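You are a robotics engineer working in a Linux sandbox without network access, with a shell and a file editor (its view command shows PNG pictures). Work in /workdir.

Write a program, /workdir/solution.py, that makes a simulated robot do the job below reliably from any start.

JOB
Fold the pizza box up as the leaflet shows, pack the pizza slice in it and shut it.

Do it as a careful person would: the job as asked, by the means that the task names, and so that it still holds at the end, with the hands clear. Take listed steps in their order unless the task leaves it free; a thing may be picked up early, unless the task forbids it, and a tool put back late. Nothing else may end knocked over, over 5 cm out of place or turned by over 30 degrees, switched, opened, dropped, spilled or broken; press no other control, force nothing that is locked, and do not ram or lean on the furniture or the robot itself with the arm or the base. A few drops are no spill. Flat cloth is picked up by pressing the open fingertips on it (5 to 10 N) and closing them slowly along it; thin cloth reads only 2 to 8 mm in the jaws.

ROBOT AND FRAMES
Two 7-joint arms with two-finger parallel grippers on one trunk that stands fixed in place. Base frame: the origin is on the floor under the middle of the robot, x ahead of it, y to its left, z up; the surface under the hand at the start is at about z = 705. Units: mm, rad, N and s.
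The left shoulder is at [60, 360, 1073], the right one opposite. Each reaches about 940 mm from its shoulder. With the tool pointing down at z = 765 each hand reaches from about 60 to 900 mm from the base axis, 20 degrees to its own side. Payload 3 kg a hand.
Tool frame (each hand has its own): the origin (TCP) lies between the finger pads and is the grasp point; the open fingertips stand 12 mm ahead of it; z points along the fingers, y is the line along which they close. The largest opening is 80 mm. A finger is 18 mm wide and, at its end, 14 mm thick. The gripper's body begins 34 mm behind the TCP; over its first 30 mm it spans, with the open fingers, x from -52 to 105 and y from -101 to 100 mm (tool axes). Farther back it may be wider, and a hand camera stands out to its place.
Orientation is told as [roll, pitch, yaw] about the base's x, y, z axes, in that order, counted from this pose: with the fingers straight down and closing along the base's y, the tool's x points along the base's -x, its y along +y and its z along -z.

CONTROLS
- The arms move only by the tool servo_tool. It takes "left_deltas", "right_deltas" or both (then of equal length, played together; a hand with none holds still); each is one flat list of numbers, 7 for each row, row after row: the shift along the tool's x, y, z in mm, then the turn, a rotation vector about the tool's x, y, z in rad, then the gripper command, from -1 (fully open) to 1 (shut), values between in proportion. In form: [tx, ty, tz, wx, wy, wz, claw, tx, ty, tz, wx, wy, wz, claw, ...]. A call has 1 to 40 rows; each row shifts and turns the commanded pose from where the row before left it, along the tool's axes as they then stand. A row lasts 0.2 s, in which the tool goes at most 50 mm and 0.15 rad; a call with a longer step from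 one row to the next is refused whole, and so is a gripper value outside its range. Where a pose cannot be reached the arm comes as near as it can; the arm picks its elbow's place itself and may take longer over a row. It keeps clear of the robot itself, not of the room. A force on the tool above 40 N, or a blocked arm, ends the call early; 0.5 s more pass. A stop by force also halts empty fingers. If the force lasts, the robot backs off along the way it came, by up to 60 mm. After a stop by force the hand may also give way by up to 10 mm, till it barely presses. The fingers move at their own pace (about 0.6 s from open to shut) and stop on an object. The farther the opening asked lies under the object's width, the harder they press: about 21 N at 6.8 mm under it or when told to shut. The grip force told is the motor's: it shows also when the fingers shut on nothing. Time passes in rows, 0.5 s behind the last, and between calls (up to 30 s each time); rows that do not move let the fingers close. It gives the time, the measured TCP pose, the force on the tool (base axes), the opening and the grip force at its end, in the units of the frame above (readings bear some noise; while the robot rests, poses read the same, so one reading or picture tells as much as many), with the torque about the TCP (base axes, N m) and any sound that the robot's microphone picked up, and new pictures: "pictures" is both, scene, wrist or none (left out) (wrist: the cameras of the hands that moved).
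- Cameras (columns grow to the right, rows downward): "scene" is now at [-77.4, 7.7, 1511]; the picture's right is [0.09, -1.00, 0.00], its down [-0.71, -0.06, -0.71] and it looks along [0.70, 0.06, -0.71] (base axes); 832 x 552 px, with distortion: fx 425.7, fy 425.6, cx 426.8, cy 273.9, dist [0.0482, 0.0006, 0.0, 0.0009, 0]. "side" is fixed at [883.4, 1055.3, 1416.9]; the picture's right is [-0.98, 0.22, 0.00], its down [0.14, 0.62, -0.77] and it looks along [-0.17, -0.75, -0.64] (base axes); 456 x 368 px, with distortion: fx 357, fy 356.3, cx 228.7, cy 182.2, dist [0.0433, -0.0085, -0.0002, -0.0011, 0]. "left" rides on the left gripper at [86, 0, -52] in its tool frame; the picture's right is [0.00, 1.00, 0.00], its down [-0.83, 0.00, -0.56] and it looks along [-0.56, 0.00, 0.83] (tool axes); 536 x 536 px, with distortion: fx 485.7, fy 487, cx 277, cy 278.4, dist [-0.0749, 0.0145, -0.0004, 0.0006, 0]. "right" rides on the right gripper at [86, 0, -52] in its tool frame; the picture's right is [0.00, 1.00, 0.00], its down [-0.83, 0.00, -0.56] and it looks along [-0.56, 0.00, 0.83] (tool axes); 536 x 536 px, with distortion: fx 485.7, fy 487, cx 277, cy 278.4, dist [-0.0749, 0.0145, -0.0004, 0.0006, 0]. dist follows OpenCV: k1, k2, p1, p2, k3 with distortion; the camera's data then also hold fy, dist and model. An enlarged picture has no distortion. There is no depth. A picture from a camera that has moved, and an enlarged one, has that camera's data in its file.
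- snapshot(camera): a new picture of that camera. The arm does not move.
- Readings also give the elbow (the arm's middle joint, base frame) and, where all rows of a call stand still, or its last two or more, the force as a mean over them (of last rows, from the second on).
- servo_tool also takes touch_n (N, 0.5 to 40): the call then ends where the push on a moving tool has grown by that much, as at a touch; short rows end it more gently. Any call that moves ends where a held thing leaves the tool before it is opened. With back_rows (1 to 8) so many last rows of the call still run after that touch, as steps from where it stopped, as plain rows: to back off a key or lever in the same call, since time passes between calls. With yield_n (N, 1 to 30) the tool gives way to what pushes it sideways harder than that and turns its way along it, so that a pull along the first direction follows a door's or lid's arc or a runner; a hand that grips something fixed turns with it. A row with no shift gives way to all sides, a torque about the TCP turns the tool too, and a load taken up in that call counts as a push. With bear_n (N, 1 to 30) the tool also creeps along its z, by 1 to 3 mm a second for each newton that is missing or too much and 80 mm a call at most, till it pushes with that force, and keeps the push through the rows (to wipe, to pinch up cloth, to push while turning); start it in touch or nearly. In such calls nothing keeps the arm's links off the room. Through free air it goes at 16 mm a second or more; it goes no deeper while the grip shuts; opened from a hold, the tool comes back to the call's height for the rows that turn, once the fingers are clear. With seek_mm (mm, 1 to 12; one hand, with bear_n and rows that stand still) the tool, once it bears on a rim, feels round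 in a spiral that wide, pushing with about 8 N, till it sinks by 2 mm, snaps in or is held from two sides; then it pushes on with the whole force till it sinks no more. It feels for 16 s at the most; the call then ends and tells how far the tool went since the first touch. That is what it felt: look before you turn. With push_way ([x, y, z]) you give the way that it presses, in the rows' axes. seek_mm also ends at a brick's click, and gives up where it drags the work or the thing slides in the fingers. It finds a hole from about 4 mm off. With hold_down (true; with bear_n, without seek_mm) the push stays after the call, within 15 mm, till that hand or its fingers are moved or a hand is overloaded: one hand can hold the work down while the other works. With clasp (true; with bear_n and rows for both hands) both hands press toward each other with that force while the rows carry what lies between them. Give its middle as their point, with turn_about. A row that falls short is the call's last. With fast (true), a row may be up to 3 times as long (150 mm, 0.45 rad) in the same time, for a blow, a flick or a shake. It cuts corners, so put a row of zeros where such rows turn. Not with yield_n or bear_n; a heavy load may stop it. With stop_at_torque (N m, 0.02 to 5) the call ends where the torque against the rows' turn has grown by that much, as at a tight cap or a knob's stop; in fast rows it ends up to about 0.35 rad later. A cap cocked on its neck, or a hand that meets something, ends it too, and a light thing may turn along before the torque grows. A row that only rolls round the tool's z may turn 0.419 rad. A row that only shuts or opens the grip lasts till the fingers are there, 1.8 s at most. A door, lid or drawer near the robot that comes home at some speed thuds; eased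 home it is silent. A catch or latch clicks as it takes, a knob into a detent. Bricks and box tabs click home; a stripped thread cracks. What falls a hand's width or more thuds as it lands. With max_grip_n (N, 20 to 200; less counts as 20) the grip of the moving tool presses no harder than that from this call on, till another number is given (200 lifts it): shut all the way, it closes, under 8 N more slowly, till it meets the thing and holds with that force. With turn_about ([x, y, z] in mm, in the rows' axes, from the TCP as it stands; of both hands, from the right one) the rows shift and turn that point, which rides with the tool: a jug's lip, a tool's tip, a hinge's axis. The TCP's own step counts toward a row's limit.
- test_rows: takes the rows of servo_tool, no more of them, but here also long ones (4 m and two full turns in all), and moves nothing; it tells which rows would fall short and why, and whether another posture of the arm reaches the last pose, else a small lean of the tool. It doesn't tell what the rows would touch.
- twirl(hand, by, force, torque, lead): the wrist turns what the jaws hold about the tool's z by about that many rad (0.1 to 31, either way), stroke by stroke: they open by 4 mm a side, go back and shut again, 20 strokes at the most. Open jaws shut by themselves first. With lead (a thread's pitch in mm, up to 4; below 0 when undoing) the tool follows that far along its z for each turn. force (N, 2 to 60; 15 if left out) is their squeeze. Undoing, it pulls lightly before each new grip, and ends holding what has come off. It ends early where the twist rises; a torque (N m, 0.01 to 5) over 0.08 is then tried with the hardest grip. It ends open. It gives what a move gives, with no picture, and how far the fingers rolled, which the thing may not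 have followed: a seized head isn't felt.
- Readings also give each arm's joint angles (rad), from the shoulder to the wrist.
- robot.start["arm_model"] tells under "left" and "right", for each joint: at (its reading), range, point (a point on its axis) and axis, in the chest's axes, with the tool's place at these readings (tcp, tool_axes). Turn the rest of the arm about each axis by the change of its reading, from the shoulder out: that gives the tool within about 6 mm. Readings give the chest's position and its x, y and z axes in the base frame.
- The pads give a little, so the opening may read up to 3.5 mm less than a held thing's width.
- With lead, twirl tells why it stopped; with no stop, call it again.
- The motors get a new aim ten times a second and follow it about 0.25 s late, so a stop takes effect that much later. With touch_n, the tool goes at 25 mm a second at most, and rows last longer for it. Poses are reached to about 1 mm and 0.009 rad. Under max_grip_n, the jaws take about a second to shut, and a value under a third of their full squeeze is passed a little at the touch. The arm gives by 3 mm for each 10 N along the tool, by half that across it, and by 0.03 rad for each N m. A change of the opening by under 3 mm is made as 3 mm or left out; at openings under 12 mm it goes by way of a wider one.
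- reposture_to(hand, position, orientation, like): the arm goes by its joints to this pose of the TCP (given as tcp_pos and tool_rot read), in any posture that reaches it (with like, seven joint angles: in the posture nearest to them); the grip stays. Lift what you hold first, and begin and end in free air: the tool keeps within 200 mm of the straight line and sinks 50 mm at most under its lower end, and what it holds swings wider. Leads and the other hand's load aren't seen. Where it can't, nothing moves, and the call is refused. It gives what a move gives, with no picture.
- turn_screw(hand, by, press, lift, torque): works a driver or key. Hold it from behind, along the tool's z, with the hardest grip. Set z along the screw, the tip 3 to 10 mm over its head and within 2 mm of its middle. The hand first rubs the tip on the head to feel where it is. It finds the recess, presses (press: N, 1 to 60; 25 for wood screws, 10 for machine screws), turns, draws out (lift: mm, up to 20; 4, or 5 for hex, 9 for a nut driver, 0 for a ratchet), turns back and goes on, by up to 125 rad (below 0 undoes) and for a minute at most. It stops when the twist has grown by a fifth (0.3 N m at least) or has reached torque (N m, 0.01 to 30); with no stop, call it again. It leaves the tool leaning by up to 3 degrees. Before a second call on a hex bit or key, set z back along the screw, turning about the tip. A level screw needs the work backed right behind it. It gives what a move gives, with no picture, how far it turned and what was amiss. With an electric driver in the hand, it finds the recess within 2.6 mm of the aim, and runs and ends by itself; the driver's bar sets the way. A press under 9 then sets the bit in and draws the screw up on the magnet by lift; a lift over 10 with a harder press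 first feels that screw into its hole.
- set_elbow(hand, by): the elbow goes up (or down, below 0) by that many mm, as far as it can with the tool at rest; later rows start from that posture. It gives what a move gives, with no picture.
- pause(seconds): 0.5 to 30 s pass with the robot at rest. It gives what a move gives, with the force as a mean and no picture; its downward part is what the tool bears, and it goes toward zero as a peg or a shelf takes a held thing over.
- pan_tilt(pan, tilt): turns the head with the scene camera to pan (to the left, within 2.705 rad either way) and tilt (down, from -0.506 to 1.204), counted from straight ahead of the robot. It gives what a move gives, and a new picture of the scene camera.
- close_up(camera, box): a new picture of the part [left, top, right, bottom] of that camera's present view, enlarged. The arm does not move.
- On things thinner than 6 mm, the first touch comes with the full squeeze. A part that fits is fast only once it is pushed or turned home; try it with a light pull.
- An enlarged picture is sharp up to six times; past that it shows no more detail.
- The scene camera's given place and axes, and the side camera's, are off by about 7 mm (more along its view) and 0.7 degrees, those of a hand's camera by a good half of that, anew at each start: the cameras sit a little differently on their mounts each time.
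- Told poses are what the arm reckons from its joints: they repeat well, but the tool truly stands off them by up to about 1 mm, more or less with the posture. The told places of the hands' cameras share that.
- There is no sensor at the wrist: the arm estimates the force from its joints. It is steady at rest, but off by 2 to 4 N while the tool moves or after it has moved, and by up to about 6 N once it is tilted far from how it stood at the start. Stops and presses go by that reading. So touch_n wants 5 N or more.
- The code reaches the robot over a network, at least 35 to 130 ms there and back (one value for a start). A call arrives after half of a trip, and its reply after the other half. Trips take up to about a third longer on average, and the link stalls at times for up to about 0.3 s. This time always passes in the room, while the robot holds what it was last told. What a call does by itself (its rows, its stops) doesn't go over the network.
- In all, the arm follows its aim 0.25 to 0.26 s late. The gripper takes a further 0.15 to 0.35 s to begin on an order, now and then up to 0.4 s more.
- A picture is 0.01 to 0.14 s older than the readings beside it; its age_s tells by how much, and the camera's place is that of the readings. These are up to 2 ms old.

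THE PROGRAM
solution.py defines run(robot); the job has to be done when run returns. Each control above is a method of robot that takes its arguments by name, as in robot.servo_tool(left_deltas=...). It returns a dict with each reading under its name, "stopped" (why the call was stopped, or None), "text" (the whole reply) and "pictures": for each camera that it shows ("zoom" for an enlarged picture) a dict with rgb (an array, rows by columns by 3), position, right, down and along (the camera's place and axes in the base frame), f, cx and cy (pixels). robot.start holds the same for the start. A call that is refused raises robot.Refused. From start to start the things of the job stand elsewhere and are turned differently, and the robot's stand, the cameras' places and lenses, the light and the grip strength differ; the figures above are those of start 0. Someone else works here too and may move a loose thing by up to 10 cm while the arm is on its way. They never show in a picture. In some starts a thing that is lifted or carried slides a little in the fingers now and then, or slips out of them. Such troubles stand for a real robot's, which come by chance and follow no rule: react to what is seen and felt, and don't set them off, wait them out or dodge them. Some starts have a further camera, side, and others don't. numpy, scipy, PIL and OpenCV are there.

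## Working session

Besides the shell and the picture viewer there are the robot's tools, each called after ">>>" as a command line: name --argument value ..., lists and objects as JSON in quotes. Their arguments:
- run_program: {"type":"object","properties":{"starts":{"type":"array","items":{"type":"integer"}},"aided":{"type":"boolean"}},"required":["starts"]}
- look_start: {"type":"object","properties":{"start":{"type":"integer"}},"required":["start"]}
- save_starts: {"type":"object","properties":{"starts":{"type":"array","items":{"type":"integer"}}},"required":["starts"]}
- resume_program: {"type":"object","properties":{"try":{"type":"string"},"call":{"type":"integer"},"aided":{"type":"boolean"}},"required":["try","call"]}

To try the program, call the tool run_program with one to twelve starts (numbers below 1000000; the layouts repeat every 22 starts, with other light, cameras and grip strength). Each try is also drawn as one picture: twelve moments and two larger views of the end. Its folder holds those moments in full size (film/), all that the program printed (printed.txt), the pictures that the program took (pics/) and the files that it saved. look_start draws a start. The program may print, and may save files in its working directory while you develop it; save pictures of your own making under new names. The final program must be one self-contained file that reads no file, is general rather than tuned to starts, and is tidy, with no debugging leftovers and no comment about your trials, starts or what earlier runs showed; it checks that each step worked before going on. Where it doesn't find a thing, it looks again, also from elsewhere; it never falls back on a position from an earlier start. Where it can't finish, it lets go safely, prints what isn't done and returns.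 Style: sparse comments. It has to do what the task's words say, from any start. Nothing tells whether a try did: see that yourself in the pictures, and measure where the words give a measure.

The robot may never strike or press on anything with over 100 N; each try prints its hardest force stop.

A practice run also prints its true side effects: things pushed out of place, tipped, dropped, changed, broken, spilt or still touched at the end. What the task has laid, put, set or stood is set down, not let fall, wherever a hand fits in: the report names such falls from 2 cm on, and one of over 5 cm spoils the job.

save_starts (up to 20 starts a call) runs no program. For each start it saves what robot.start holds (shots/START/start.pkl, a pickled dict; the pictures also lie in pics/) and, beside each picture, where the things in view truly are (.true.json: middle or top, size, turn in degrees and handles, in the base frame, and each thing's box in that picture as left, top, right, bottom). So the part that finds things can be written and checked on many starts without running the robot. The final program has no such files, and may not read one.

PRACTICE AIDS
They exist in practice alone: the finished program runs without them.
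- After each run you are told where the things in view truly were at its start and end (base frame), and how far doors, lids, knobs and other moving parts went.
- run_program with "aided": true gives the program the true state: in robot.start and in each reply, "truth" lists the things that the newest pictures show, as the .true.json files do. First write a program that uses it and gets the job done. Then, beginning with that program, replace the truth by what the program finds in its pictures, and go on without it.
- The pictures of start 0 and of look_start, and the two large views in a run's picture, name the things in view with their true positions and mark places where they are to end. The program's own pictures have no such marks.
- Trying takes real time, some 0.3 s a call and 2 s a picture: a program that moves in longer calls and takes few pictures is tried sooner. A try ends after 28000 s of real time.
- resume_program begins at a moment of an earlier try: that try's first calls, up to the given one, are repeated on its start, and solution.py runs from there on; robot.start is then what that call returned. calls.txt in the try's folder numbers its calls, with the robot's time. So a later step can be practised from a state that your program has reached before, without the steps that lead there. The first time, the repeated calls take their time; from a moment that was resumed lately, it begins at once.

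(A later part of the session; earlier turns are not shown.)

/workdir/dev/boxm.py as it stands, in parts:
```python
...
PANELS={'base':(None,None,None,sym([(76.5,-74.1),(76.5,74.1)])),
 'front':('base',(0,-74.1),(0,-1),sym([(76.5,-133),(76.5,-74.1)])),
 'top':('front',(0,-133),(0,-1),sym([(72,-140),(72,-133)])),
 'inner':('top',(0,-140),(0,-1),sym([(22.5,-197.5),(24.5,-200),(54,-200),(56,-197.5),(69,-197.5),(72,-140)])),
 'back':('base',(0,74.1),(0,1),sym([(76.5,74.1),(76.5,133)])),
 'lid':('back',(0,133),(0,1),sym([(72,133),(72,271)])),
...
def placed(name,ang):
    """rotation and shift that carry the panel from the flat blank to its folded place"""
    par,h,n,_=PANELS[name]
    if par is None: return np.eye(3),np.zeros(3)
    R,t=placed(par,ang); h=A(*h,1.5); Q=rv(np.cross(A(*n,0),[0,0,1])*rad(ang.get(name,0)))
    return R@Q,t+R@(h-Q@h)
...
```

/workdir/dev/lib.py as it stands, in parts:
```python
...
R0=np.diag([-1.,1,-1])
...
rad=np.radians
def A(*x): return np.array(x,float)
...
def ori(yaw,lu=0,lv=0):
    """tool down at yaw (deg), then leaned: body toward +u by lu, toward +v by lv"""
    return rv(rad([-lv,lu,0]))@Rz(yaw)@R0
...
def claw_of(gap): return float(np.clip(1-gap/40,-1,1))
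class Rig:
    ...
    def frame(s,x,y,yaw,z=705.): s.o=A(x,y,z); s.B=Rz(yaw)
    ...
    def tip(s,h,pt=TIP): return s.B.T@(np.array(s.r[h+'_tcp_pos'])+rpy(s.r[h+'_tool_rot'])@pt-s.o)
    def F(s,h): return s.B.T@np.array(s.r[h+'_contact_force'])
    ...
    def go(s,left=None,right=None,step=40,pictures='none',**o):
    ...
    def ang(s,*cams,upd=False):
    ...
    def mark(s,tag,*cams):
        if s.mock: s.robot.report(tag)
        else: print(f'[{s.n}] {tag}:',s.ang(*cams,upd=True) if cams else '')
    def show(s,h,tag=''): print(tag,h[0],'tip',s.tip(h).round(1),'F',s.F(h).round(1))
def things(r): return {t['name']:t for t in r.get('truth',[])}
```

```bash
cd /workdir
cat > dev/steps.py <<'E'
CAMS=('side','scene','left','right')
Z=A(0,0,1)
def up(g,h,z=150):
    p,R=g.cmd[h]; return (A(p[0],p[1],max(p[2],705+z)),R)
def swing(g,h,p,R,claw=None,z=150):
    """way up, over and round to a pose; the wrist turns the way its range allows"""
    a=up(g,h,z); mid=90 if h=='right' else -90
    def yaw(R):
        Q=R@R0; y=np.degrees(2*np.arctan2(*Rot.from_matrix(Q).as_quat()[[2,3]])); return (y-mid+180)%360-180+mid
    y0,y1=yaw(a[1]),yaw(R); b=A(p[0],p[1],max(p[2],705+z))
    n=int(abs(y1-y0)//100)
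    return [a]+[(a[0]+(b-a[0])*i/(n+1),ori(y0+(y1-y0)*i/(n+1)),claw) for i in range(1,n+1)]+[(b,R,claw)]
def low(R,gap=0):
    """how far the lowest corner of the fingertips lies under their middle"""
    return 8*abs(R[2,0])+(gap/2+13)*abs(R[2,1])
def press(g,h,u,v,R,force=25,gap=80,z=3,hold=True):
    W=g.W; z+=low(R,gap); c=claw_of(gap)
    g.go(**{h:swing(g,h,*W((u,v,z+100),R),claw=c)+[(*W((u,v,z+12),R),c,25),(*W((u,v,z+1),R),c,5)]})
    if g.mock: return
    p,Q=g.cmd[h]
    g.go(**{h:[(p,Q)]*8},bear_n=force,hold_down=hold,push_way=[float(x) for x in Q.T@A(0,0,-1)])
def crease(g,name,at):
    """point on the crease, way out, way up, in the box frame"""
    par,c,n,_=PANELS[name]; n=A(*n,0); c=A(*c,1.5)+at*np.abs(n[[1,0,2]])
    Q,t=placed(par,g.a); return Q@c+t,Q@n,Q[:,2]
def fold(g,h,name,at,L,R,to=108,deep=4.5,first=45,z=100):
    W=g.W; c,n,k=crease(g,name,at); s=-np.sign(R[:,1]@n); E=A(0,14*s,12); E2=A(0,19*s,-3); lo=low(R)-14*abs(R[2,1])
    def P(r,t,E=E,dz=0): return W(c+r*(n*np.cos(rad(t))+k*np.sin(rad(t)))-1.5*(k*np.cos(rad(t))-n*np.sin(rad(t)))+dz*Z,R,E)
    g.go(**{h:swing(g,h,*W(c+n*(L+10)+80*Z,R,E),claw=1,z=z)+[(*P(L+8,0,dz=lo+8),1,25),(*P(L+7,0,dz=lo-1),1,3),(*P(L-deep,0,dz=lo-1),1,1.5)]})
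    if not g.mock: print('   edge F',g.F(h).round(1),'tip',g.tip(h,E).round(1))
    g.a[name]=first/2
    g.go(**{h:[(*P(L-deep,t,dz=lo-1),1,1.2 if t<=10 else 2.5) for t in range(5,first+1,5)]})
    if not g.mock: print('   lifted F',g.F(h).round(1),g.ang('side'))
    t0=first-18; g.a[name]=t0
    g.go(**{h:[(*P(L+12,first),1,8),(*P(L+14,t0,E2),1,10)]})
    g.a[name]=70
    g.go(**{h:[(*P(L-1,t,E2),1,5) for t in np.linspace(t0,to,10)]})
    g.a[name]=to
    if g.mock: g.go(**{h:[P(L-1,to,E2)]})
    else: print('   pushed F',g.F(h).round(1),g.ang('side'))
    g.a[name]=to-18
    g.go(**{h:[(*P(L+2,to-32,E2),1,8),P(L+40,to-32,E2)]})
def drag(g,h,x,y,yaw,at=(0,30),force=15):
    R=ori(-90 if h=='left' else 90); W=g.W
    press(g,h,*at,R,force=force,hold=False); z=g.tip(h)[2]
    g.frame(x,y,yaw)
    g.go(**{h:[W((*at,z),R)]},step=15,bear_n=force); g.show(h,'dragged')
    g.go(**{h:[up(g,h,120)]})
def begin(robot):
    g=Rig(robot); T=things(robot.start)
    c=A(*T['pizza box']['centre']); g.frame(c[0],c[1],T['pizza box']['yaw']); return g
E
cat > dev/e5.py <<'E'
def run(robot):
    g=begin(robot); x,y,yaw,lr,ll,at=robot.args if g.mock and robot.args else (570,200,0,-8,5,-40)
    drag(g,'left',x,y,yaw); g.mark('drag','side','scene')
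    g.go(left=swing(g,'left',*g.W((-100,100,150),ori(-90))))
    press(g,'right',0,-168,ori(90,0,lr),30); g.mark('hold','side')
    fold(g,'left','near',at,59.3,ori(-90,0,ll)); g.mark('near','side')
    fold(g,'left','far',at,59.3,ori(-90,0,ll)); g.mark('far','side','scene')
E
dev/mk steps e5; for a in "570 200 0 -8 5 -40" "570 200 0 -15 5 -40" "570 200 0 -8 5 -10"; do echo "== $a"; python3 dev/mock.py 20 $a; done
```

```text
== 570 200 0 -8 5 -40
dragged l tip [ 0. 30.  4.] F [0. 0. 0.]
drag           
hold           llim=20(q4)
near           **lbox=1(body/near) llim=17(q4) rbox=19(body/near_front)
far            arms=17(8-15) **lbox=1(body/far) llim=24(q4) rbox=19(body/far_front)
t 55.59999999999999
== 570 200 0 -15 5 -40
dragged l tip [ 0. 30.  4.] F [0. 0. 0.]
drag           
hold           llim=20(q4)
near           **lbox=1(body/near) llim=17(q4)
far            arms=30(8-15) **lbox=1(body/far) llim=24(q4)
t 55.59999999999999
== 570 200 0 -8 5 -10
dragged l tip [ 0. 30.  4.] F [0. 0. 0.]
drag           
hold           llim=20(q4)
near           **lbox=1(body/near) llim=16(q4) rbox=19(body/near_front)
far            **lbox=1(body/far) llim=22(q4) rbox=19(body/far_front)
t 55.39999999999999
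```

```bash
cd /workdir; sed -i 's/(570,200,0,-8,5,-40)/(570,200,0,-12,3,-35)/' dev/e5.py; dev/mk steps e5
```

```text
(no output)
```

>>> run_program --starts '[20]' --aided true

```text
start 20: the program ran to its end; ended at 59 s after 27 calls; force stops 1, the hardest at 57 N; side effects: slice box inner is still touched; picture: runs/013_start20/film.png
truly, at the start (base frame, mm): pizza box middle [629.0, 32.0, 706.0], turned -13.0 degrees; pizza slice middle [638.0, -280.0, 726.0], turned -95.0 degrees; pizza box inside top [630.0, 33.0, 708.0], turned -13.0 degrees; pizza box left lid wing middle [583.0, 253.0, 706.0], turned to 0.0 degrees (shut 90.0, open 0.0); pizza box left back ear middle [548.0, 153.0, 706.0], turned to 0.0 degrees (shut 90.0, open 0.0); pizza box lid middle [674.0, 229.0, 706.0], turned to 0.0 degrees (shut 90.0, open 0.0); pizza box back wall middle [652.0, 133.0, 706.0], turned to -0.0 degrees (shut 90.0, open 0.0); pizza box lid flap middle [694.0, 320.0, 706.0], turned to 0.0 degrees (shut 90.0, open 0.0); pizza box left side middle [526.0, 55.0, 706.0], turned to -0.0 degrees (shut 90.0, open 0.0); pizza box right lid wing middle [767.0, 212.0, 706.0], turned to 0.0 degrees (shut 90.0, open 0.0); pizza plate middle [643.0, -280.0, 714.0], turned -95.0 degrees; pizza box right back ear middle [755.0, 106.0, 706.0], turned to 0.0 degrees (shut 90.0, open 0.0); pizza box inner wall middle [592.0, -133.0, 706.0], turned to -0.0 degrees (shut 90.0, open 0.0); pizza box right side middle [733.0, 8.0, 706.0], turned to -0.0 degrees (shut 90.0, open 0.0); pizza box wall top middle [599.0, -102.0, 706.0], turned to -0.0 degrees (shut 90.0, open 0.0); pizza box left front ear middle [504.0, -43.0, 706.0], turned to -0.0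 degrees (shut 90.0, open 0.0)
truly, at the end (base frame, mm): pizza box middle [584.0, 171.0, 707.0], turned -6.0 degrees; pizza slice middle [638.0, -280.0, 726.0], turned -95.0 degrees; pizza box inside top [584.0, 173.0, 708.0], turned -6.0 degrees; pizza box inner wall middle [566.0, 3.0, 706.0], turned to 0.0 degrees (shut 90.0, open 0.0); pizza box wall top middle [570.0, 35.0, 706.0], turned to 0.0 degrees (shut 90.0, open 0.0); pizza box front wall middle [573.0, 68.0, 707.0], turned to -0.1 degrees (shut 90.0, open 0.0); pizza box right side middle [690.0, 160.0, 707.0], turned to 1.3 degrees (shut 90.0, open 0.0); pizza box right front ear middle [679.0, 60.0, 707.0], turned to 0.0 degrees (shut 90.0, open 0.0); pizza box left front ear middle [468.0, 83.0, 707.0], turned to 0.0 degrees (shut 90.0, open 0.0); pizza box right back ear middle [700.0, 259.0, 707.0], turned to 0.0 degrees (shut 90.0, open 0.0); pizza box left side middle [479.0, 182.0, 707.0], turned to 0.9 degrees (shut 90.0, open 0.0); pizza box back wall middle [595.0, 274.0, 707.0], turned to -0.0 degrees (shut 90.0, open 0.0); pizza box right lid wing middle [700.0, 365.0, 707.0], turned to -0.0 degrees (shut 90.0, open 0.0); pizza box left back ear middle [489.0, 282.0, 707.0], turned to -0.0 degrees (shut 90.0, open 0.0); pizza box lid middle [606.0, 372.0, 707.0], turned to 0.0 degrees (shut 90.0, open 0.0); pizza plate middle [643.0, -280.0, 714.0], turned -95.0 degrees
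truly, parts that move: pizza box left lid wing turns from 90 (shut) to 0 (open) degrees: 0 at the start, 0 to 0 on the way, 0 at the end; pizza box left back ear turns from 90 (shut) to 0 (open) degrees: 0 at the start, 0 to 0.1 on the way, -0 at the end; pizza box lid turns from 90 (shut) to 0 (open) degrees: 0 at the start, 0 to 0 on the way, 0 at the end; pizza box back wall turns from 90 (shut) to 0 (open) degrees: -0 at the start, -0 to -0 on the way, -0 at the end; pizza box lid flap turns from 90 (shut) to 0 (open) degrees: 0 at the start, 0 to 0 on the way, 0 at the end; pizza box left side turns from 90 (shut) to 0 (open) degrees: -0 at the start, -0 to 1.1 on the way, 0.9 at the end; pizza box right lid wing turns from 90 (shut) to 0 (open) degrees: 0 at the start, 0 to 0 on the way, -0 at the end; pizza box right back ear turns from 90 (shut) to 0 (open) degrees: 0 at the start, 0 to 0 on the way, 0 at the end
dragged l tip [ 1.2 27.7  2.7] F [ 1.  -4.4 14.5]
[4] drag:  box=[589, 171, 707] -8.0 t0
[9] hold:  box=[590, 171, 707] -7.0 t0
  ! 24.8 stopped in row 21 (left hand): the force on the tool passed its limit at 57 N (the readings are from after the stop); the commanded pose is now the measured one
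   edge F [-1.4  2.   2. ] tip [-139.6  -32.     0.2]
   lifted F [-0.   0.2  0.9]  box=[594, 170, 707] -8.0 t0
   pushed F [0.7 0.4 1.4]  box=[594, 170, 707] -8.0 t0
[17] near:  box=[594, 170, 707] -8.0 t0
   edge F [4.5 0.5 4.6] tip [ 1.322e+02 -3.490e+01  1.000e-01]
   lifted F [0.1 1.  0.6]  box=[584, 171, 707] -6.0 t0
   pushed F [-0.7  0.9  0.9]  box=[584, 171, 707] -6.0 t0
[25] far:  box=[584, 171, 707] -6.0 t0
```

```bash
cd /workdir/runs/013_start20; cat calls.txt | cut -c1-150; python3 - <<'E'
t=open('log.txt').read().split('\n\n')
for i in (1,2,4,5,6,7,8,12,13):
    print(i,' | '.join(l for l in t[i].split('\n') if not any(k in l for k in('joint','elbow','chest','head','gripper_force','finger_gap'))))
E
```

```text
1 5.2 s servo_tool
2 7.3 s servo_tool
3 10.5 s servo_tool
4 11.8 s servo_tool
5 11.8 s snapshot
6 11.8 s snapshot
7 13.2 s servo_tool
8 17.9 s servo_tool
9 20.1 s servo_tool
10 20.1 s snapshot
11 24.8 s servo_tool
12 30.8 s servo_tool
13 30.8 s snapshot
14 32.7 s servo_tool
15 37.5 s servo_tool
16 37.5 s snapshot
17 39.4 s servo_tool
18 39.5 s snapshot
19 45.0 s servo_tool
20 50.0 s servo_tool
21 50.0 s snapshot
22 52.0 s servo_tool
23 56.7 s servo_tool
24 56.7 s snapshot
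25 58.5 s servo_tool
26 58.5 s snapshot
27 58.6 s snapshot
1 t: 7.3 | left_tcp_pos: [636.4, 60.8, 719.5] | left_tool_rot: [0.0, 0.002, -1.798] | left_contact_force: [-4.7, 3.0, 14.1] | left_mean force: [-4.96, 2.95, 13.82] | left_wrist_torque: [0.06, -0.04, 0.0] | right_tcp_pos: [552.7, -280.0, 1044.4] | right_tool_rot: [0.002, 0.0, 0.0] | right_contact_force: [0.2, 0.1, -0.3] | right_mean force: [0.14, 0.2, -0.27] | right_wrist_torque: [0.02, 0.02, -0.02]
2 t: 10.5 | left_tcp_pos: [571.2, 227.8, 719.7] | left_tool_rot: [0.0, -0.007, -1.571] | left_contact_force: [1.0, -4.4, 14.5] | left_wrist_torque: [-0.06, 0.09, -0.02] | right_tcp_pos: [552.8, -280.2, 1044.3] | right_tool_rot: [0.002, 0.0, 0.0] | right_contact_force: [-1.5, 1.1, 0.0] | right_wrist_torque: [-0.18, -0.11, 0.0]
4 t: 13.2 | left_tcp_pos: [501.0, 285.6, 861.0] | left_tool_rot: [-0.002, 0.002, -1.705] | left_contact_force: [-0.1, -0.1, -0.1] | left_wrist_torque: [0.06, -0.08, -0.02] | right_tcp_pos: [553.2, -280.0, 1044.1] | right_tool_rot: [0.002, 0.001, 0.0] | right_contact_force: [0.2, 1.9, 0.1] | right_wrist_torque: [-0.17, 0.1, -0.2]
5 t: 17.9 | left_tcp_pos: [501.4, 285.3, 861.0] | left_tool_rot: [-0.003, 0.002, -1.705] | left_contact_force: [0.9, 0.9, -0.3] | left_wrist_torque: [-0.14, 0.05, -0.04] | right_tcp_pos: [566.1, 1.4, 721.8] | right_tool_rot: [0.0, -0.211, 1.437] | right_contact_force: [-0.4, -0.2, 1.3] | right_wrist_torque: [0.09, -0.04, -0.17]
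6 t: 20.1 | left_tcp_pos: [500.7, 285.2, 861.4] | left_tool_rot: [-0.003, 0.004, -1.705] | left_contact_force: [0.9, 0.8, -0.1] | left_mean force: [0.9, 0.82, -0.13] | left_wrist_torque: [-0.12, 0.04, -0.04] | right_tcp_pos: [567.1, 2.1, 721.4] | right_tool_rot: [0.0, -0.21, 1.438] | right_contact_force: [-9.5, -6.9, 31.2] | right_mean force: [-8.61, -5.29, 26.18] | right_still pressing with: 30 | right_wrist_torque: [-0.15, 0.34, -0.09]
7 t: 24.8 | left_tcp_pos: [433.4, 159.7, 717.2] | left_tool_rot: [-0.003, -0.033, -1.695] | left_contact_force: [-1.1, 2.2, 2.0] | left_wrist_torque: [0.12, -0.13, -0.03] | right_tcp_pos: [568.1, 1.5, 721.8] | right_tool_rot: [0.0, -0.211, 1.437] | right_contact_force: [-0.8, -0.2, 4.8] | right_wrist_torque: [-0.09, -0.01, -0.07] | stops so far: 1, the hardest at 57 N | stopped in row 21 (left hand): the force on the tool passed its limit at 57 N (the readings are from after the stop); the commanded pose is now the measured one
8 t: 30.8 | left_tcp_pos: [455.5, 153.7, 754.3] | left_tool_rot: [0.004, -0.059, -1.704] | left_contact_force: [0.0, 0.2, 0.9] | left_wrist_torque: [-0.12, 0.01, -0.02] | right_tcp_pos: [569.1, 1.4, 722.0] | right_tool_rot: [0.0, -0.211, 1.435] | right_contact_force: [0.3, -0.5, 4.3] | right_wrist_torque: [-0.08, -0.01, -0.13] | stops so far: 1, the hardest at 57 N
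12 t: 45.0 | left_tcp_pos: [733.3, 115.2, 717.2] | left_tool_rot: [0.009, -0.058, -1.712] | left_contact_force: [4.5, -0.1, 4.6] | left_wrist_torque: [0.2, -0.06, -0.01] | right_tcp_pos: [567.7, 1.8, 721.9] | right_tool_rot: [0.002, -0.211, 1.44] | right_contact_force: [-3.3, -1.0, 5.9] | right_wrist_torque: [-0.13, 0.05, 0.09] | stops so far: 1, the hardest at 57 N
13 t: 50.0 | left_tcp_pos: [717.1, 116.7, 755.2] | left_tool_rot: [0.007, -0.06, -1.712] | left_contact_force: [0.2, 1.0, 0.6] | left_wrist_torque: [-0.03, 0.03, -0.06] | right_tcp_pos: [567.6, 2.5, 721.7] | right_tool_rot: [0.002, -0.211, 1.44] | right_contact_force: [-1.7, 0.7, 4.8] | right_wrist_torque: [-0.19, -0.01, 0.04] | stops so far: 1, the hardest at 57 N
```

View /workdir/runs/013_start20/film.png

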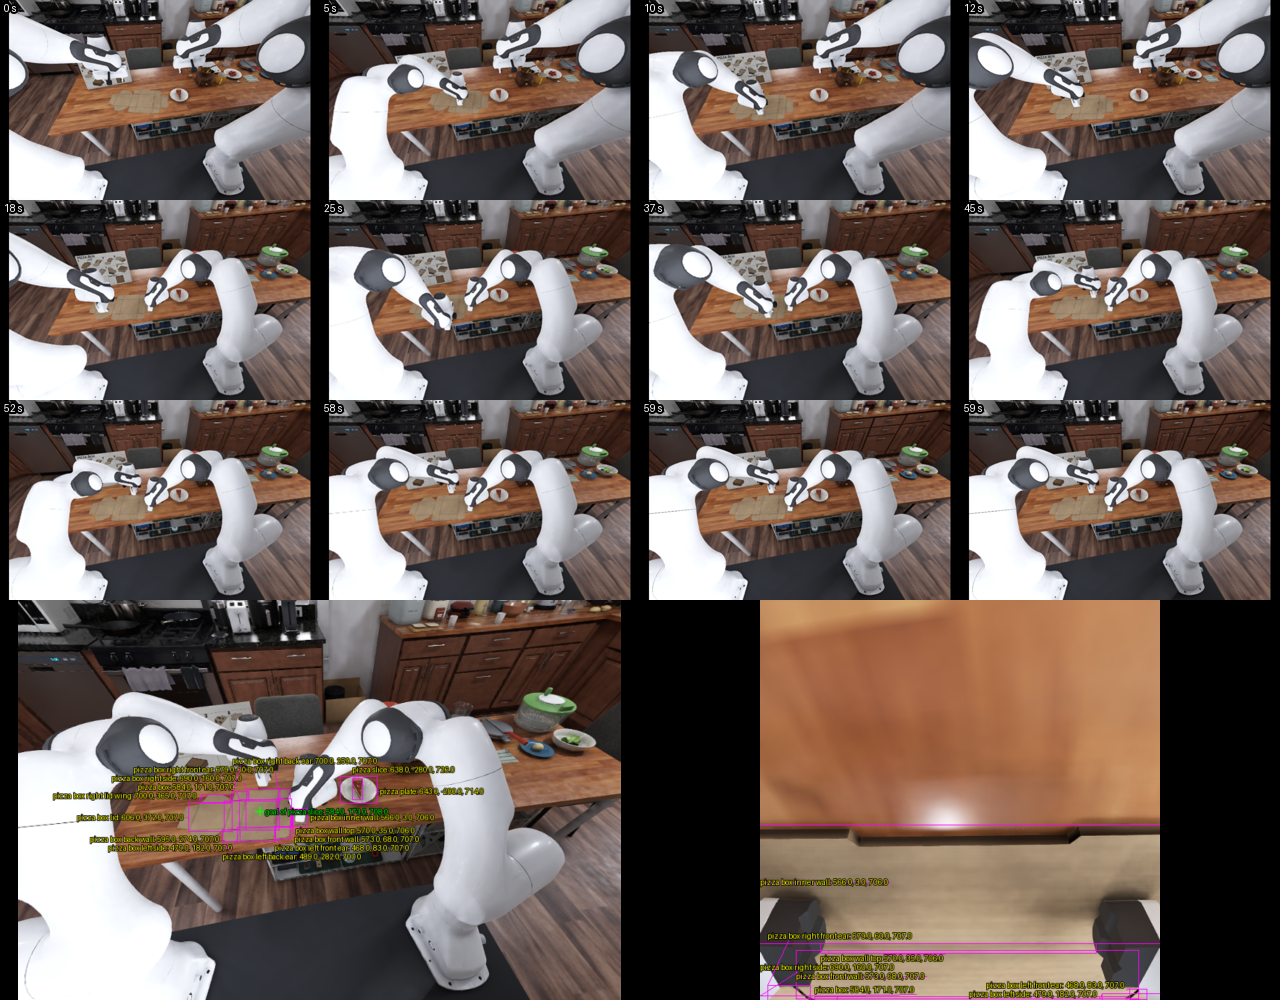

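```bash
cd /workdir; cat dev/e3.py; cat runs/011_start20/printed.txt | cut -c1-170 | head -30
cat > dev/e6.py <<'E'
def run(robot):
    g=Rig(robot); g.mark('x','side'); W=g.W; h='left'
    R=ori(-90,0,3); E=A(0,14*np.sign(R[0,1]),12)
    P=lambda r,z:W((-76.5-r,-35,z),R,E)
    g.go(left=swing(g,h,*P(70,80),claw=1,z=100)+[(*P(68,8),1,25),(*P(67,3),1,3)])
    def sh(t): print(t,'tip',g.tip(h,E).round(1),'F',g.F(h).round(1),'| r',g.tip('right').round(1),g.F('right').round(1))
    sh('above')
    for z in(1,0,-1):
        g.go(left=[P(67,z)]); sh(z)
    for r in(63,61,60,59,58,57,56,55):
        g.go(left=[P(r,-1)],step=1.5); sh(-76.5-r)
    g.mark('x','side')
E
dev/mk steps e6
```

```text
def run(robot):
    g=Rig(robot)
    g.frame(632,34,-13); W=g.W
    def side():
        g.ang('side'); return g.T['pizza box left side']['now']
    def trial(name,R,pt,claw,v=58):
        g.ang('side'); b=g.T['pizza box left side']['pivot']; ue=(g.B.T@(A(*b)-g.o))[0]-59.3
        g.go(left=[(*W((ue-25,v,30),R,pt),claw),W((ue-8,v,8),R,pt)],step=20)
        g.go(left=[W((ue-8,v,-4),R,pt)],step=0.7,touch_n=5)
        z0=g.tip('left',pt)[2]; z=z0-0.3
        for u in ue+np.arange(-1,9,1.):
            g.go(left=[W((u,v,z),R,pt)]*2,step=2)
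            if g.F('left')[0]<-8: break
        s=f'{name}: z0 {z0:.1f} du {u-ue:.0f} tip {g.tip("left",pt)[0]-ue:.1f} F {g.F("left").round(1)} |'
        for dz in (4,9,15,22):
            g.go(left=[W((u+dz*dz/110,v,z+dz),R,pt)],step=1); a=side(); F=g.F('left'); s+=f' {a:.0f}({F[0]:.0f},{F[2]:.0f})'
            if a<dz*0.3: break
        g.go(left=[W((ue-12,v,z+dz),R,pt)],step=5)
        print(s,'rest',side())
    c=A(9,0,12)
    trial('pad-2',ori(-90,-2,0),A(0,-40,12),-1)
    trial('pad-2 v15',ori(-90,-2,15),A(8.5,-40,11.5),-1)
    trial('out0',ori(-90,0,0),A(0,14,12),1)
    trial('out5',ori(-90,5,0),A(0,14,12),1)
    trial('corner',ori(-60,0,8),A(-7,14,12),1)
pad-2: z0 0.6 du 5 tip 1.9 F [-8.   3.2  3.1] | 2(-7,-1) 7(-6,0) 0(-0,1) rest 0.0
pad-2 v15: z0 0.8 du 5 tip 1.4 F [-9.  3.  4.] | 3(-7,-0) 8(-3,-1) 0(0,-0) rest 0.0
out0: z0 0.5 du 6 tip 2.7 F [-9.5  0.2  4.9] | 2(-4,-0) 7(-5,-2) 12(-4,-3) 18(-5,-0) rest 2.4
out5: z0 -0.3 du 5 tip 2.4 F [-9.   0.7  5.3] | 5(-6,1) 10(-4,0) 14(-3,-2) 22(-3,-2) rest 4.9
corner: z0 2.0 du 5 tip 2.1 F [-9.6  0.2  5.3] | 7(-6,2) 12(-5,-1) 17(-4,-1) 24(-3,-2) rest 6.5
```

>>> resume_program --try "013_start20" --call 9 --aided true

```text
start 20: the program ran to its end; ended at 33 s after 14 calls; force stops 2, the hardest at 40 N; side effects: none; picture: runs/014_start20/film.png
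truly, at the start (base frame, mm): pizza box middle [629.0, 32.0, 706.0], turned -13.0 degrees; pizza slice middle [638.0, -280.0, 726.0], turned -95.0 degrees; pizza box inside top [630.0, 33.0, 708.0], turned -13.0 degrees; pizza box left lid wing middle [583.0, 253.0, 706.0], turned to 0.0 degrees (shut 90.0, open 0.0); pizza box left back ear middle [548.0, 153.0, 706.0], turned to 0.0 degrees (shut 90.0, open 0.0); pizza box lid middle [674.0, 229.0, 706.0], turned to 0.0 degrees (shut 90.0, open 0.0); pizza box back wall middle [652.0, 133.0, 706.0], turned to -0.0 degrees (shut 90.0, open 0.0); pizza box lid flap middle [694.0, 320.0, 706.0], turned to 0.0 degrees (shut 90.0, open 0.0); pizza box left side middle [526.0, 55.0, 706.0], turned to -0.0 degrees (shut 90.0, open 0.0); pizza box right lid wing middle [767.0, 212.0, 706.0], turned to 0.0 degrees (shut 90.0, open 0.0); pizza plate middle [643.0, -280.0, 714.0], turned -95.0 degrees; pizza box right back ear middle [755.0, 106.0, 706.0], turned to 0.0 degrees (shut 90.0, open 0.0); pizza box inner wall middle [592.0, -133.0, 706.0], turned to -0.0 degrees (shut 90.0, open 0.0); pizza box right side middle [733.0, 8.0, 706.0], turned to -0.0 degrees (shut 90.0, open 0.0); pizza box wall top middle [599.0, -102.0, 706.0], turned to -0.0 degrees (shut 90.0, open 0.0); pizza box left front ear middle [504.0, -43.0, 706.0], turned to -0.0 degrees (shut 90.0, open 0.0)
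truly, at the end (base frame, mm): pizza box middle [593.0, 171.0, 707.0], turned -7.0 degrees; pizza slice middle [638.0, -280.0, 726.0], turned -95.0 degrees; pizza box inside top [593.0, 173.0, 708.0], turned -7.0 degrees; pizza box inner wall middle [572.0, 3.0, 706.0], turned to 0.0 degrees (shut 90.0, open 0.0); pizza box wall top middle [576.0, 35.0, 707.0], turned to -0.0 degrees (shut 90.0, open 0.0); pizza box left side middle [488.0, 184.0, 707.0], turned to -0.0 degrees (shut 90.0, open 0.0); pizza box front wall middle [580.0, 68.0, 707.0], turned to -0.0 degrees (shut 90.0, open 0.0); pizza box left front ear middle [475.0, 85.0, 707.0], turned to 0.0 degrees (shut 90.0, open 0.0); pizza box right front ear middle [686.0, 58.0, 707.0], turned to -0.0 degrees (shut 90.0, open 0.0); pizza box left back ear middle [500.0, 284.0, 707.0], turned to 0.1 degrees (shut 90.0, open 0.0); pizza box right side middle [698.0, 158.0, 707.0], turned to 0.1 degrees (shut 90.0, open 0.0); pizza box back wall middle [606.0, 274.0, 707.0], turned to -0.0 degrees (shut 90.0, open 0.0); pizza box left lid wing middle [525.0, 387.0, 707.0], turned to 0.0 degrees (shut 90.0, open 0.0); pizza box lid middle [619.0, 372.0, 706.0], turned to 0.0 degrees (shut 90.0, open 0.0); pizza box right back ear middle [711.0, 257.0, 707.0], turned to 0.0 degrees (shut 90.0, open 0.0); pizza plate middle [643.0, -280.0, 714.0], turned -95.0 degrees
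truly, parts that move: pizza box left lid wing turns from 90 (shut) to 0 (open) degrees: 0 at the start, 0 to 0 on the way, 0 at the end; pizza box left back ear turns from 90 (shut) to 0 (open) degrees: 0 at the start, 0 to 0.1 on the way, 0.1 at the end; pizza box lid turns from 90 (shut) to 0 (open) degrees: 0 at the start, 0 to 0 on the way, 0 at the end; pizza box back wall turns from 90 (shut) to 0 (open) degrees: -0 at the start, -0 to -0 on the way, -0 at the end; pizza box lid flap turns from 90 (shut) to 0 (open) degrees: 0 at the start, 0 to 0 on the way, 0 at the end; pizza box left side turns from 90 (shut) to 0 (open) degrees: -0 at the start, -0 to -0 on the way, -0 at the end; pizza box right lid wing turns from 90 (shut) to 0 (open) degrees: 0 at the start, 0 to 0 on the way, 0 at the end; pizza box right back ear turns from 90 (shut) to 0 (open) degrees: 0 at the start, 0 to 0 on the way, 0 at the end
[0] x:  box=[590, 171, 707] -7.0 t0
above tip [-143.1  -35.4    2.5] F [0.8 2.2 0.3] | r [  -0.6 -168.1    4.7] [-8.6 -7.8 31. ]
1 tip [-142.8  -34.6    0.7] F [1.3 0.1 1.5] | r [  -0.6 -168.1    4.7] [-8.4 -8.  31.2]
0 tip [-142.8  -34.5    0.5] F [2.7 1.6 3.9] | r [  -0.6 -168.1    4.7] [-8.5 -8.  30.9]
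-1 tip [-142.8  -34.6    0.4] F [2.2 1.8 6.6] | r [  -0.6 -168.1    4.7] [-8.4 -7.8 30.8]
  ! 26.6 stopped in row 3 (left hand): the force on the tool passed its limit at 40 N (the readings are from after the stop); the commanded pose is now the measured one
-139.5 tip [-140.5  -34.9    0.5] F [0.7 1.9 2.2] | r [   0.6 -168.4    5.3] [-0.3  0.6  2.6]
-137.5 tip [-138.1  -34.9    0.3] F [-3.4  1.9  9.6] | r [  -0.4 -168.4    5.1] [0.1 0.2 4.1]
-136.5 tip [-138.   -34.8    0.3] F [-5.7  1.7 10.1] | r [  -0.4 -168.4    5.1] [0.3 0.5 3.8]
  ! 29.3 stopped in row 1 (left hand): the force on the tool passed its limit at 40 N (the readings are from after the stop); the commanded pose is now the measured one
-135.5 tip [-135.5  -34.6    0.6] F [0.2 0.1 1.4] | r [  -0.7 -168.6    5.1] [-0.8  0.5  1.9]
-134.5 tip [-135.2  -34.8    0.4] F [-3.7  3.7  8.8] | r [  -0.5 -168.6    5.2] [-0.6  0.7  1. ]
-133.5 tip [-135.2  -34.8    0.4] F [-4.8  3.7  8.7] | r [  -0.5 -168.6    5.2] [-0.6  0.7  0.9]
-132.5 tip [-133.3  -35.2    0.3] F [-4.8  1.   5.7] | r [  -0.5 -168.6    5.2] [-0.5  0.7  0.9]
-131.5 tip [-133.3  -35.2    0.3] F [-5.2  0.9  6.2] | r [  -0.5 -168.6    5.2] [-0.5  0.8  1. ]
[13] x:  box=[593, 171, 707] -7.0 t0
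```

```bash
cd /workdir
cat > dev/e6.py <<'E'
def run(robot):
    g=Rig(robot); W=g.W; h='left'
    def side():
        g.ang('side'); return g.T['pizza box left side']['now']
    def trial(yaw,lu,lv,force,step,v=-35):
        g.ang('side',upd=True); R=ori(-90+yaw,lu,lv); E=A(7*np.sign(R[0,0])*(abs(yaw)>5),14*np.sign(R[0,1]),12)
        P=lambda u,z:W((-135.8+u,v,z),R,E)
        g.go(left=[(*P(-15,25),1,30),(*P(-6,8),1,25),(*P(-5,-2),1,2)]); z0=g.tip(h,E)[2]
        g.go(left=[P(-5,z0+.4),P(-2,z0+.4)],step=1.5); F0=g.F(h)[0]
        for u in np.arange(1,14,1.5):
            g.go(left=[P(u,z0+.4)],step=1.5)
            if F0-g.F(h)[0]>force or g.r['stopped']: break
        s=f'{yaw} {lu} {lv} F{force} s{step}: z0 {z0:.1f} F0 {F0:.1f} du {u:.1f} tip {(g.tip(h,E)+(135.8,-v,0)).round(1)} F {g.F(h).round(0)} |'
        for dz in (7,15):
            g.go(left=[P(u+z*z/115,z0+.4+z) for z in(dz-3.5,dz)],step=step); a=side(); F=g.F(h); s+=f' {a:.1f}/{np.degrees((g.tip(h,E)[2]-z0)/59):.1f}({F[0]:.0f},{F[2]:.0f})'
        g.go(left=[P(-12,dz)],step=5)
        print(s,'rest',side(),'hold',g.F('right').round(0),g.o.round(1)[:2])
    g.ang('side',upd=True)
    g.go(left=swing(g,h,*W((-170,-35,80),ori(-90)),claw=1,z=100))
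    for a in((0,0,0,8,1.2),(0,5,0,8,1.2),(0,5,3,8,3),(0,5,0,13,1.2),(0,10,0,8,1.2),(30,4,6,8,1.2),(-30,4,-2,8,1.2),(0,3,8,8,1.2)):
        trial(*a)
E
dev/mk steps e6
```

```text
(no output)
```

>>> resume_program --try "013_start20" --call 9 --aided true

```text
start 20: the program ran to its end; ended at 117 s after 99 calls; force stops 0; side effects: slice box inner is still touched; picture: runs/015_start20/film.png
truly, at the start (base frame, mm): pizza box middle [629.0, 32.0, 706.0], turned -13.0 degrees; pizza slice middle [638.0, -280.0, 726.0], turned -95.0 degrees; pizza box inside top [630.0, 33.0, 708.0], turned -13.0 degrees; pizza box left lid wing middle [583.0, 253.0, 706.0], turned to 0.0 degrees (shut 90.0, open 0.0); pizza box left back ear middle [548.0, 153.0, 706.0], turned to 0.0 degrees (shut 90.0, open 0.0); pizza box lid middle [674.0, 229.0, 706.0], turned to 0.0 degrees (shut 90.0, open 0.0); pizza box back wall middle [652.0, 133.0, 706.0], turned to -0.0 degrees (shut 90.0, open 0.0); pizza box lid flap middle [694.0, 320.0, 706.0], turned to 0.0 degrees (shut 90.0, open 0.0); pizza box left side middle [526.0, 55.0, 706.0], turned to -0.0 degrees (shut 90.0, open 0.0); pizza box right lid wing middle [767.0, 212.0, 706.0], turned to 0.0 degrees (shut 90.0, open 0.0); pizza plate middle [643.0, -280.0, 714.0], turned -95.0 degrees; pizza box right back ear middle [755.0, 106.0, 706.0], turned to 0.0 degrees (shut 90.0, open 0.0); pizza box inner wall middle [592.0, -133.0, 706.0], turned to -0.0 degrees (shut 90.0, open 0.0); pizza box right side middle [733.0, 8.0, 706.0], turned to -0.0 degrees (shut 90.0, open 0.0); pizza box wall top middle [599.0, -102.0, 706.0], turned to -0.0 degrees (shut 90.0, open 0.0); pizza box left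 front ear middle [504.0, -43.0, 706.0], turned to -0.0 degrees (shut 90.0, open 0.0)
truly, at the end (base frame, mm): pizza box middle [603.0, 170.0, 707.0], turned -10.0 degrees; pizza slice middle [638.0, -280.0, 726.0], turned -95.0 degrees; pizza box inside top [603.0, 171.0, 708.0], turned -10.0 degrees; pizza box inner wall middle [573.0, 3.0, 706.0], turned to 0.4 degrees (shut 90.0, open 0.0); pizza box wall top middle [579.0, 35.0, 706.0], turned to 0.4 degrees (shut 90.0, open 0.0); pizza box front wall middle [585.0, 68.0, 707.0], turned to -0.9 degrees (shut 90.0, open 0.0); pizza box left side middle [499.0, 189.0, 707.0], turned to -0.2 degrees (shut 90.0, open 0.0); pizza box left front ear middle [481.0, 90.0, 707.0], turned to 0.0 degrees (shut 90.0, open 0.0); pizza box right front ear middle [690.0, 52.0, 707.0], turned to -0.0 degrees (shut 90.0, open 0.0); pizza box left back ear middle [517.0, 287.0, 707.0], turned to 0.3 degrees (shut 90.0, open 0.0); pizza box right side middle [708.0, 151.0, 707.0], turned to 0.0 degrees (shut 90.0, open 0.0); pizza box back wall middle [622.0, 272.0, 707.0], turned to 0.1 degrees (shut 90.0, open 0.0); pizza box left lid wing middle [547.0, 389.0, 707.0], turned to 0.1 degrees (shut 90.0, open 0.0); pizza box lid middle [639.0, 369.0, 707.0], turned to 0.0 degrees (shut 90.0, open 0.0); pizza plate middle [643.0, -280.0, 714.0], turned -95.0 degrees; pizza box lid flap middle [656.0, 461.0, 707.0], turned to 0.7 degrees (shut 90.0, open 0.0)
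truly, parts that move: pizza box left lid wing turns from 90 (shut) to 0 (open) degrees: 0 at the start, 0 to 0.1 on the way, 0.1 at the end; pizza box left back ear turns from 90 (shut) to 0 (open) degrees: 0 at the start, 0 to 0.4 on the way, 0.3 at the end; pizza box lid turns from 90 (shut) to 0 (open) degrees: 0 at the start, -0.2 to 0.1 on the way, 0 at the end; pizza box back wall turns from 90 (shut) to 0 (open) degrees: -0 at the start, -1.4 to 0.2 on the way, 0.1 at the end; pizza box lid flap turns from 90 (shut) to 0 (open) degrees: 0 at the start, 0 to 0.7 on the way, 0.7 at the end; pizza box left side turns from 90 (shut) to 0 (open) degrees: -0 at the start, -0.2 to 12.3 on the way, -0.2 at the end; pizza box right lid wing turns from 90 (shut) to 0 (open) degrees: 0 at the start, 0 to 0 on the way, 0 at the end; pizza box right back ear turns from 90 (shut) to 0 (open) degrees: 0 at the start, 0 to 0.2 on the way, 0.1 at the end
0 0 0 F8 s1.2: z0 -0.1 F0 -0.4 du 4.0 tip [ 1.6  1.1 -0.1] F [-9.  3.  5.] | 4.2/4.4(-5,0) 8.8/12.4(-6,-2) rest -0.1 hold [-4. -4. 28.] [589.8 171.2]
0 5 0 F8 s1.2: z0 -0.0 F0 -1.4 du 2.5 tip [ 0.9  0.6 -0.3] F [-10.   0.   8.] | 5.1/5.5(-6,-2) 9.0/12.4(-4,-0) rest -0.1 hold [-4. -4. 31.] [593.  171.4]
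0 5 3 F8 s3: z0 0.3 F0 -2.1 du 4.0 tip [1.8 1.  0.1] F [-12.   2.   5.] | 4.5/4.3(-8,-1) 10.3/12.3(-8,0) rest -0.2 hold [-3. -4. 30.] [594.6 171.1]
0 5 0 F13 s1.2: z0 -0.3 F0 0.0 du 7.0 tip [ 2.4  1.3 -0.1] F [-16.   0.  10.] | 4.4/4.0(-10,-1) 10.7/11.5(-9,-1) rest -0.2 hold [-0. -2. 29.] [596.4 171.1]
0 10 0 F8 s1.2: z0 -0.2 F0 -0.3 du 4.0 tip [ 1.7  0.7 -0.5] F [-11.   3.   6.] | 5.2/5.0(-8,1) 11.4/12.9(-7,-3) rest -0.2 hold [ 1. -2. 29.] [599.2 170.6]
30 4 6 F8 s1.2: z0 0.7 F0 -0.5 du 4.0 tip [1.1 0.5 0.3] F [-10.   1.   4.] | 5.8/6.0(-10,-0) 11.3/13.6(-9,-1) rest -0.1 hold [-0. -2. 31.] [600.6 170.3]
-30 4 -2 F8 s1.2: z0 -0.3 F0 0.5 du 2.5 tip [0.6 0.3 0.2] F [-8. -0.  4.] | 5.2/5.7(-8,-1) 10.3/13.8(-7,-1) rest -0.1 hold [-0. -2. 31.] [601.4 170. ]
0 3 8 F8 s1.2: z0 1.0 F0 -0.4 du 5.5 tip [ 2.1 -0.8  2. ] F [-11.   0.   3.] | 6.1/7.3(-9,-1) 12.3/14.8(-9,1) rest -0.2 hold [ 1. -1. 30.] [601.6 170. ]
```

```bash
cd /workdir; python3 - <<'E'
s=open('dev/steps.py').read()
i=s.index('def fold('); j=s.index('def drag(')
s=s[:i]+'''def lift(g,h,name,at,L,R,to=45,force=9,z=100):
    W=g.W; c,n,k=crease(g,name,at); s=-np.sign(R[:,1]@n); E=A(0,14*s,12); c[2]=0
    P=lambda r,z:W(c+n*r+z*Z,R,E)
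    g.go(**{h:swing(g,h,*P(L+10,80),claw=1,z=z)+[(*P(L+7,10),1,25),(*P(L+6,0 if g.mock else -2),1,2)]})
    z0=g.tip(h,E)[2]+0.4; r=L-4
    if not g.mock:
        g.go(**{h:[P(L+6,z0),P(L+3,z0)]},step=1.5); F0=g.F(h)@n
        for r in L-np.arange(0,14,1.5):
            g.go(**{h:[P(r,z0)]},step=1.5)
            if g.F(h)@n-F0>force or g.r['stopped']: break
        print('   edge',round(L-r,1),'F',g.F(h).round(1),'tip',g.tip(h,E).round(1))
    g.a[name]=to/2
    g.go(**{h:[(*P(r-(L-3)*(1-np.cos(rad(t))),z0+(L-3)*np.sin(rad(t))),1,1.5 if t<=10 else 2.5) for t in range(5,to+1,5)]})
    if not g.mock: print('   lifted F',g.F(h).round(1),g.ang('side'))
    g.a[name]=to-18
    g.go(**{h:[(*P((L+12)*np.cos(rad(to))+4,(L+8)*np.sin(rad(to))),1,8)]})
def push(g,h,name,at,L,R,to=108):
    W=g.W; c,n,k=crease(g,name,at); s=-np.sign(R[:,1]@n); E=A(0,19*s,-3); t0=g.a[name]
    def P(r,t): return W(c+r*(n*np.cos(rad(t))+k*np.sin(rad(t)))-1.5*(k*np.cos(rad(t))-n*np.sin(rad(t))),R,E)
    g.go(**{h:[(*P(L+18,t0+10),1,10),(*P(L+12,t0-4),1,10)]})
    g.a[name]=0 if g.mock else 70
    g.go(**{h:[(*P(L-1,t),1,5) for t in np.linspace(t0,to,10)]})
    g.a[name]=to
    if g.mock: g.go(**{h:[P(L-1,to)]})
    else: print('   pushed F',g.F(h).round(1),g.ang('side'))
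    g.a[name]=to-18
    g.go(**{h:[(*P(L+2,to-32),1,8),P(L+40,to-32)]})
'''+s[j:]
open('dev/steps.py','w').write(s)
E
cat > dev/e6.py <<'E'
def run(robot):
    g=Rig(robot); g.mark('x','side')
    for name,k in(('near',1),('far',-1)):
        R=ori(-90,5*k,2)
        lift(g,'left',name,-35,59.3,R); g.mark('lift','side')
        push(g,'left',name,-35,59.3,ori(-90,0,2)); g.mark(name,'side','scene')
E
dev/mk steps e6
```

```text
(no output)
```

>>> resume_program --try "013_start20" --call 9 --aided true

```text
start 20: the program ran to its end; ended at 72 s after 40 calls; force stops 2, the hardest at 40 N; side effects: slice box inner is still touched; picture: runs/016_start20/film.png
truly, at the start (base frame, mm): pizza box middle [629.0, 32.0, 706.0], turned -13.0 degrees; pizza slice middle [638.0, -280.0, 726.0], turned -95.0 degrees; pizza box inside top [630.0, 33.0, 708.0], turned -13.0 degrees; pizza box left lid wing middle [583.0, 253.0, 706.0], turned to 0.0 degrees (shut 90.0, open 0.0); pizza box left back ear middle [548.0, 153.0, 706.0], turned to 0.0 degrees (shut 90.0, open 0.0); pizza box lid middle [674.0, 229.0, 706.0], turned to 0.0 degrees (shut 90.0, open 0.0); pizza box back wall middle [652.0, 133.0, 706.0], turned to -0.0 degrees (shut 90.0, open 0.0); pizza box lid flap middle [694.0, 320.0, 706.0], turned to 0.0 degrees (shut 90.0, open 0.0); pizza box left side middle [526.0, 55.0, 706.0], turned to -0.0 degrees (shut 90.0, open 0.0); pizza box right lid wing middle [767.0, 212.0, 706.0], turned to 0.0 degrees (shut 90.0, open 0.0); pizza plate middle [643.0, -280.0, 714.0], turned -95.0 degrees; pizza box right back ear middle [755.0, 106.0, 706.0], turned to 0.0 degrees (shut 90.0, open 0.0); pizza box inner wall middle [592.0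, -133.0, 706.0], turned to -0.0 degrees (shut 90.0, open 0.0); pizza box right side middle [733.0, 8.0, 706.0], turned to -0.0 degrees (shut 90.0, open 0.0); pizza box wall top middle [599.0, -102.0, 706.0], turned to -0.0 degrees (shut 90.0, open 0.0); pizza box left front ear middle [504.0, -43.0, 706.0], turned to -0.0 degrees (shut 90.0, open 0.0)
truly, at the end (base frame, mm): pizza box middle [592.0, 174.0, 707.0], turned -10.0 degrees; pizza slice middle [638.0, -280.0, 726.0], turned -95.0 degrees; pizza box inside top [593.0, 176.0, 708.0], turned -10.0 degrees; pizza box inner wall middle [563.0, 8.0, 707.0], turned to 0.0 degrees (shut 90.0, open 0.0); pizza box wall top middle [569.0, 40.0, 706.0], turned to -0.0 degrees (shut 90.0, open 0.0); pizza box front wall middle [574.0, 72.0, 707.0], turned to -0.0 degrees (shut 90.0, open 0.0); pizza box right side middle [697.0, 156.0, 707.0], turned to 0.2 degrees (shut 90.0, open 0.0); pizza box right front ear middle [679.0, 57.0, 707.0], turned to 1.2 degrees (shut 90.0, open 0.0); pizza box left front ear middle [472.0, 94.0, 715.0], turned to 0.0 degrees (shut 90.0, open 0.0); pizza box right back ear middle [714.0, 255.0, 707.0], turned to 0.1 degrees (shut 90.0, open 0.0); pizza box back wall middle [610.0, 277.0, 706.0], turned to 0.0 degrees (shut 90.0, open 0.0); pizza box left side middle [489.0, 193.0, 715.0], turned to 16.2 degrees (shut 90.0, open 0.0); pizza box right lid wing middle [721.0, 361.0, 707.0], turned to 0.0 degrees (shut 90.0, open 0.0); pizza box left back ear middle [506.0, 291.0, 715.0], turned to -0.0 degrees (shut 90.0, open 0.0); pizza box lid middle [627.0, 374.0, 706.0], turned to 0.0 degrees (shut 90.0, open 0.0); pizza plate middle [643.0, -280.0, 714.0], turned -95.0 degrees
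truly, parts that move: pizza box left lid wing turns from 90 (shut) to 0 (open) degrees: 0 at the start, 0 to 0 on the way, 0 at the end; pizza box left back ear turns from 90 (shut) to 0 (open) degrees: 0 at the start, 0 to 0.1 on the way, -0 at the end; pizza box lid turns from 90 (shut) to 0 (open) degrees: 0 at the start, -0.7 to 0 on the way, 0 at the end; pizza box back wall turns from 90 (shut) to 0 (open) degrees: -0 at the start, -2 to 0.3 on the way, 0 at the end; pizza box lid flap turns from 90 (shut) to 0 (open) degrees: 0 at the start, 0 to 0.6 on the way, 0.6 at the end; pizza box left side turns from 90 (shut) to 0 (open) degrees: -0 at the start, -0 to 39.3 on the way, 16.2 at the end; pizza box right lid wing turns from 90 (shut) to 0 (open) degrees: 0 at the start, 0 to 0 on the way, 0 at the end; pizza box right back ear turns from 90 (shut) to 0 (open) degrees: 0 at the start, 0 to 0.1 on the way, 0.1 at the end
[0] x:  box=[590, 171, 707] -7.0 t0
   edge 6.0 F [-12.2   1.9   7.7] tip [-1.336e+02 -3.430e+01  1.000e-01]
   lifted F [-6.7  4.8  0.8] back=-2 far_front=2 front=2 near=39 box=[596, 171, 709] -9.0 t2
[11] lift: near=15 box=[596, 171, 707] -9.0 t0
  ! 37.2 stopped in row 6 (left hand): the force on the tool passed its limit at 40 N (the readings are from after the stop); the commanded pose is now the measured one
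  ! 38.3 stopped in row 3 (left hand): the force on the tool passed its limit at 40 N (the readings are from after the stop); the commanded pose is now the measured one
   pushed F [-0.5 -0.6  2.7] near=15 box=[596, 171, 707] -9.0 t0
[16] near: near=16 box=[605, 169, 707] -9.0 t0
   edge 13.5 F [3.5 1.4 5.2] tip [123.6 -34.4  -0.3]
   lifted F [-0.4 -0.1  2.1] near=16 box=[592, 174, 707] -10.0 t0
[33] lift: near=16 box=[592, 174, 707] -10.0 t0
   pushed F [-0.3  0.4  0.7] near=16 box=[592, 174, 707] -10.0 t0
[38] far: near=16 box=[592, 174, 707] -10.0 t0
```

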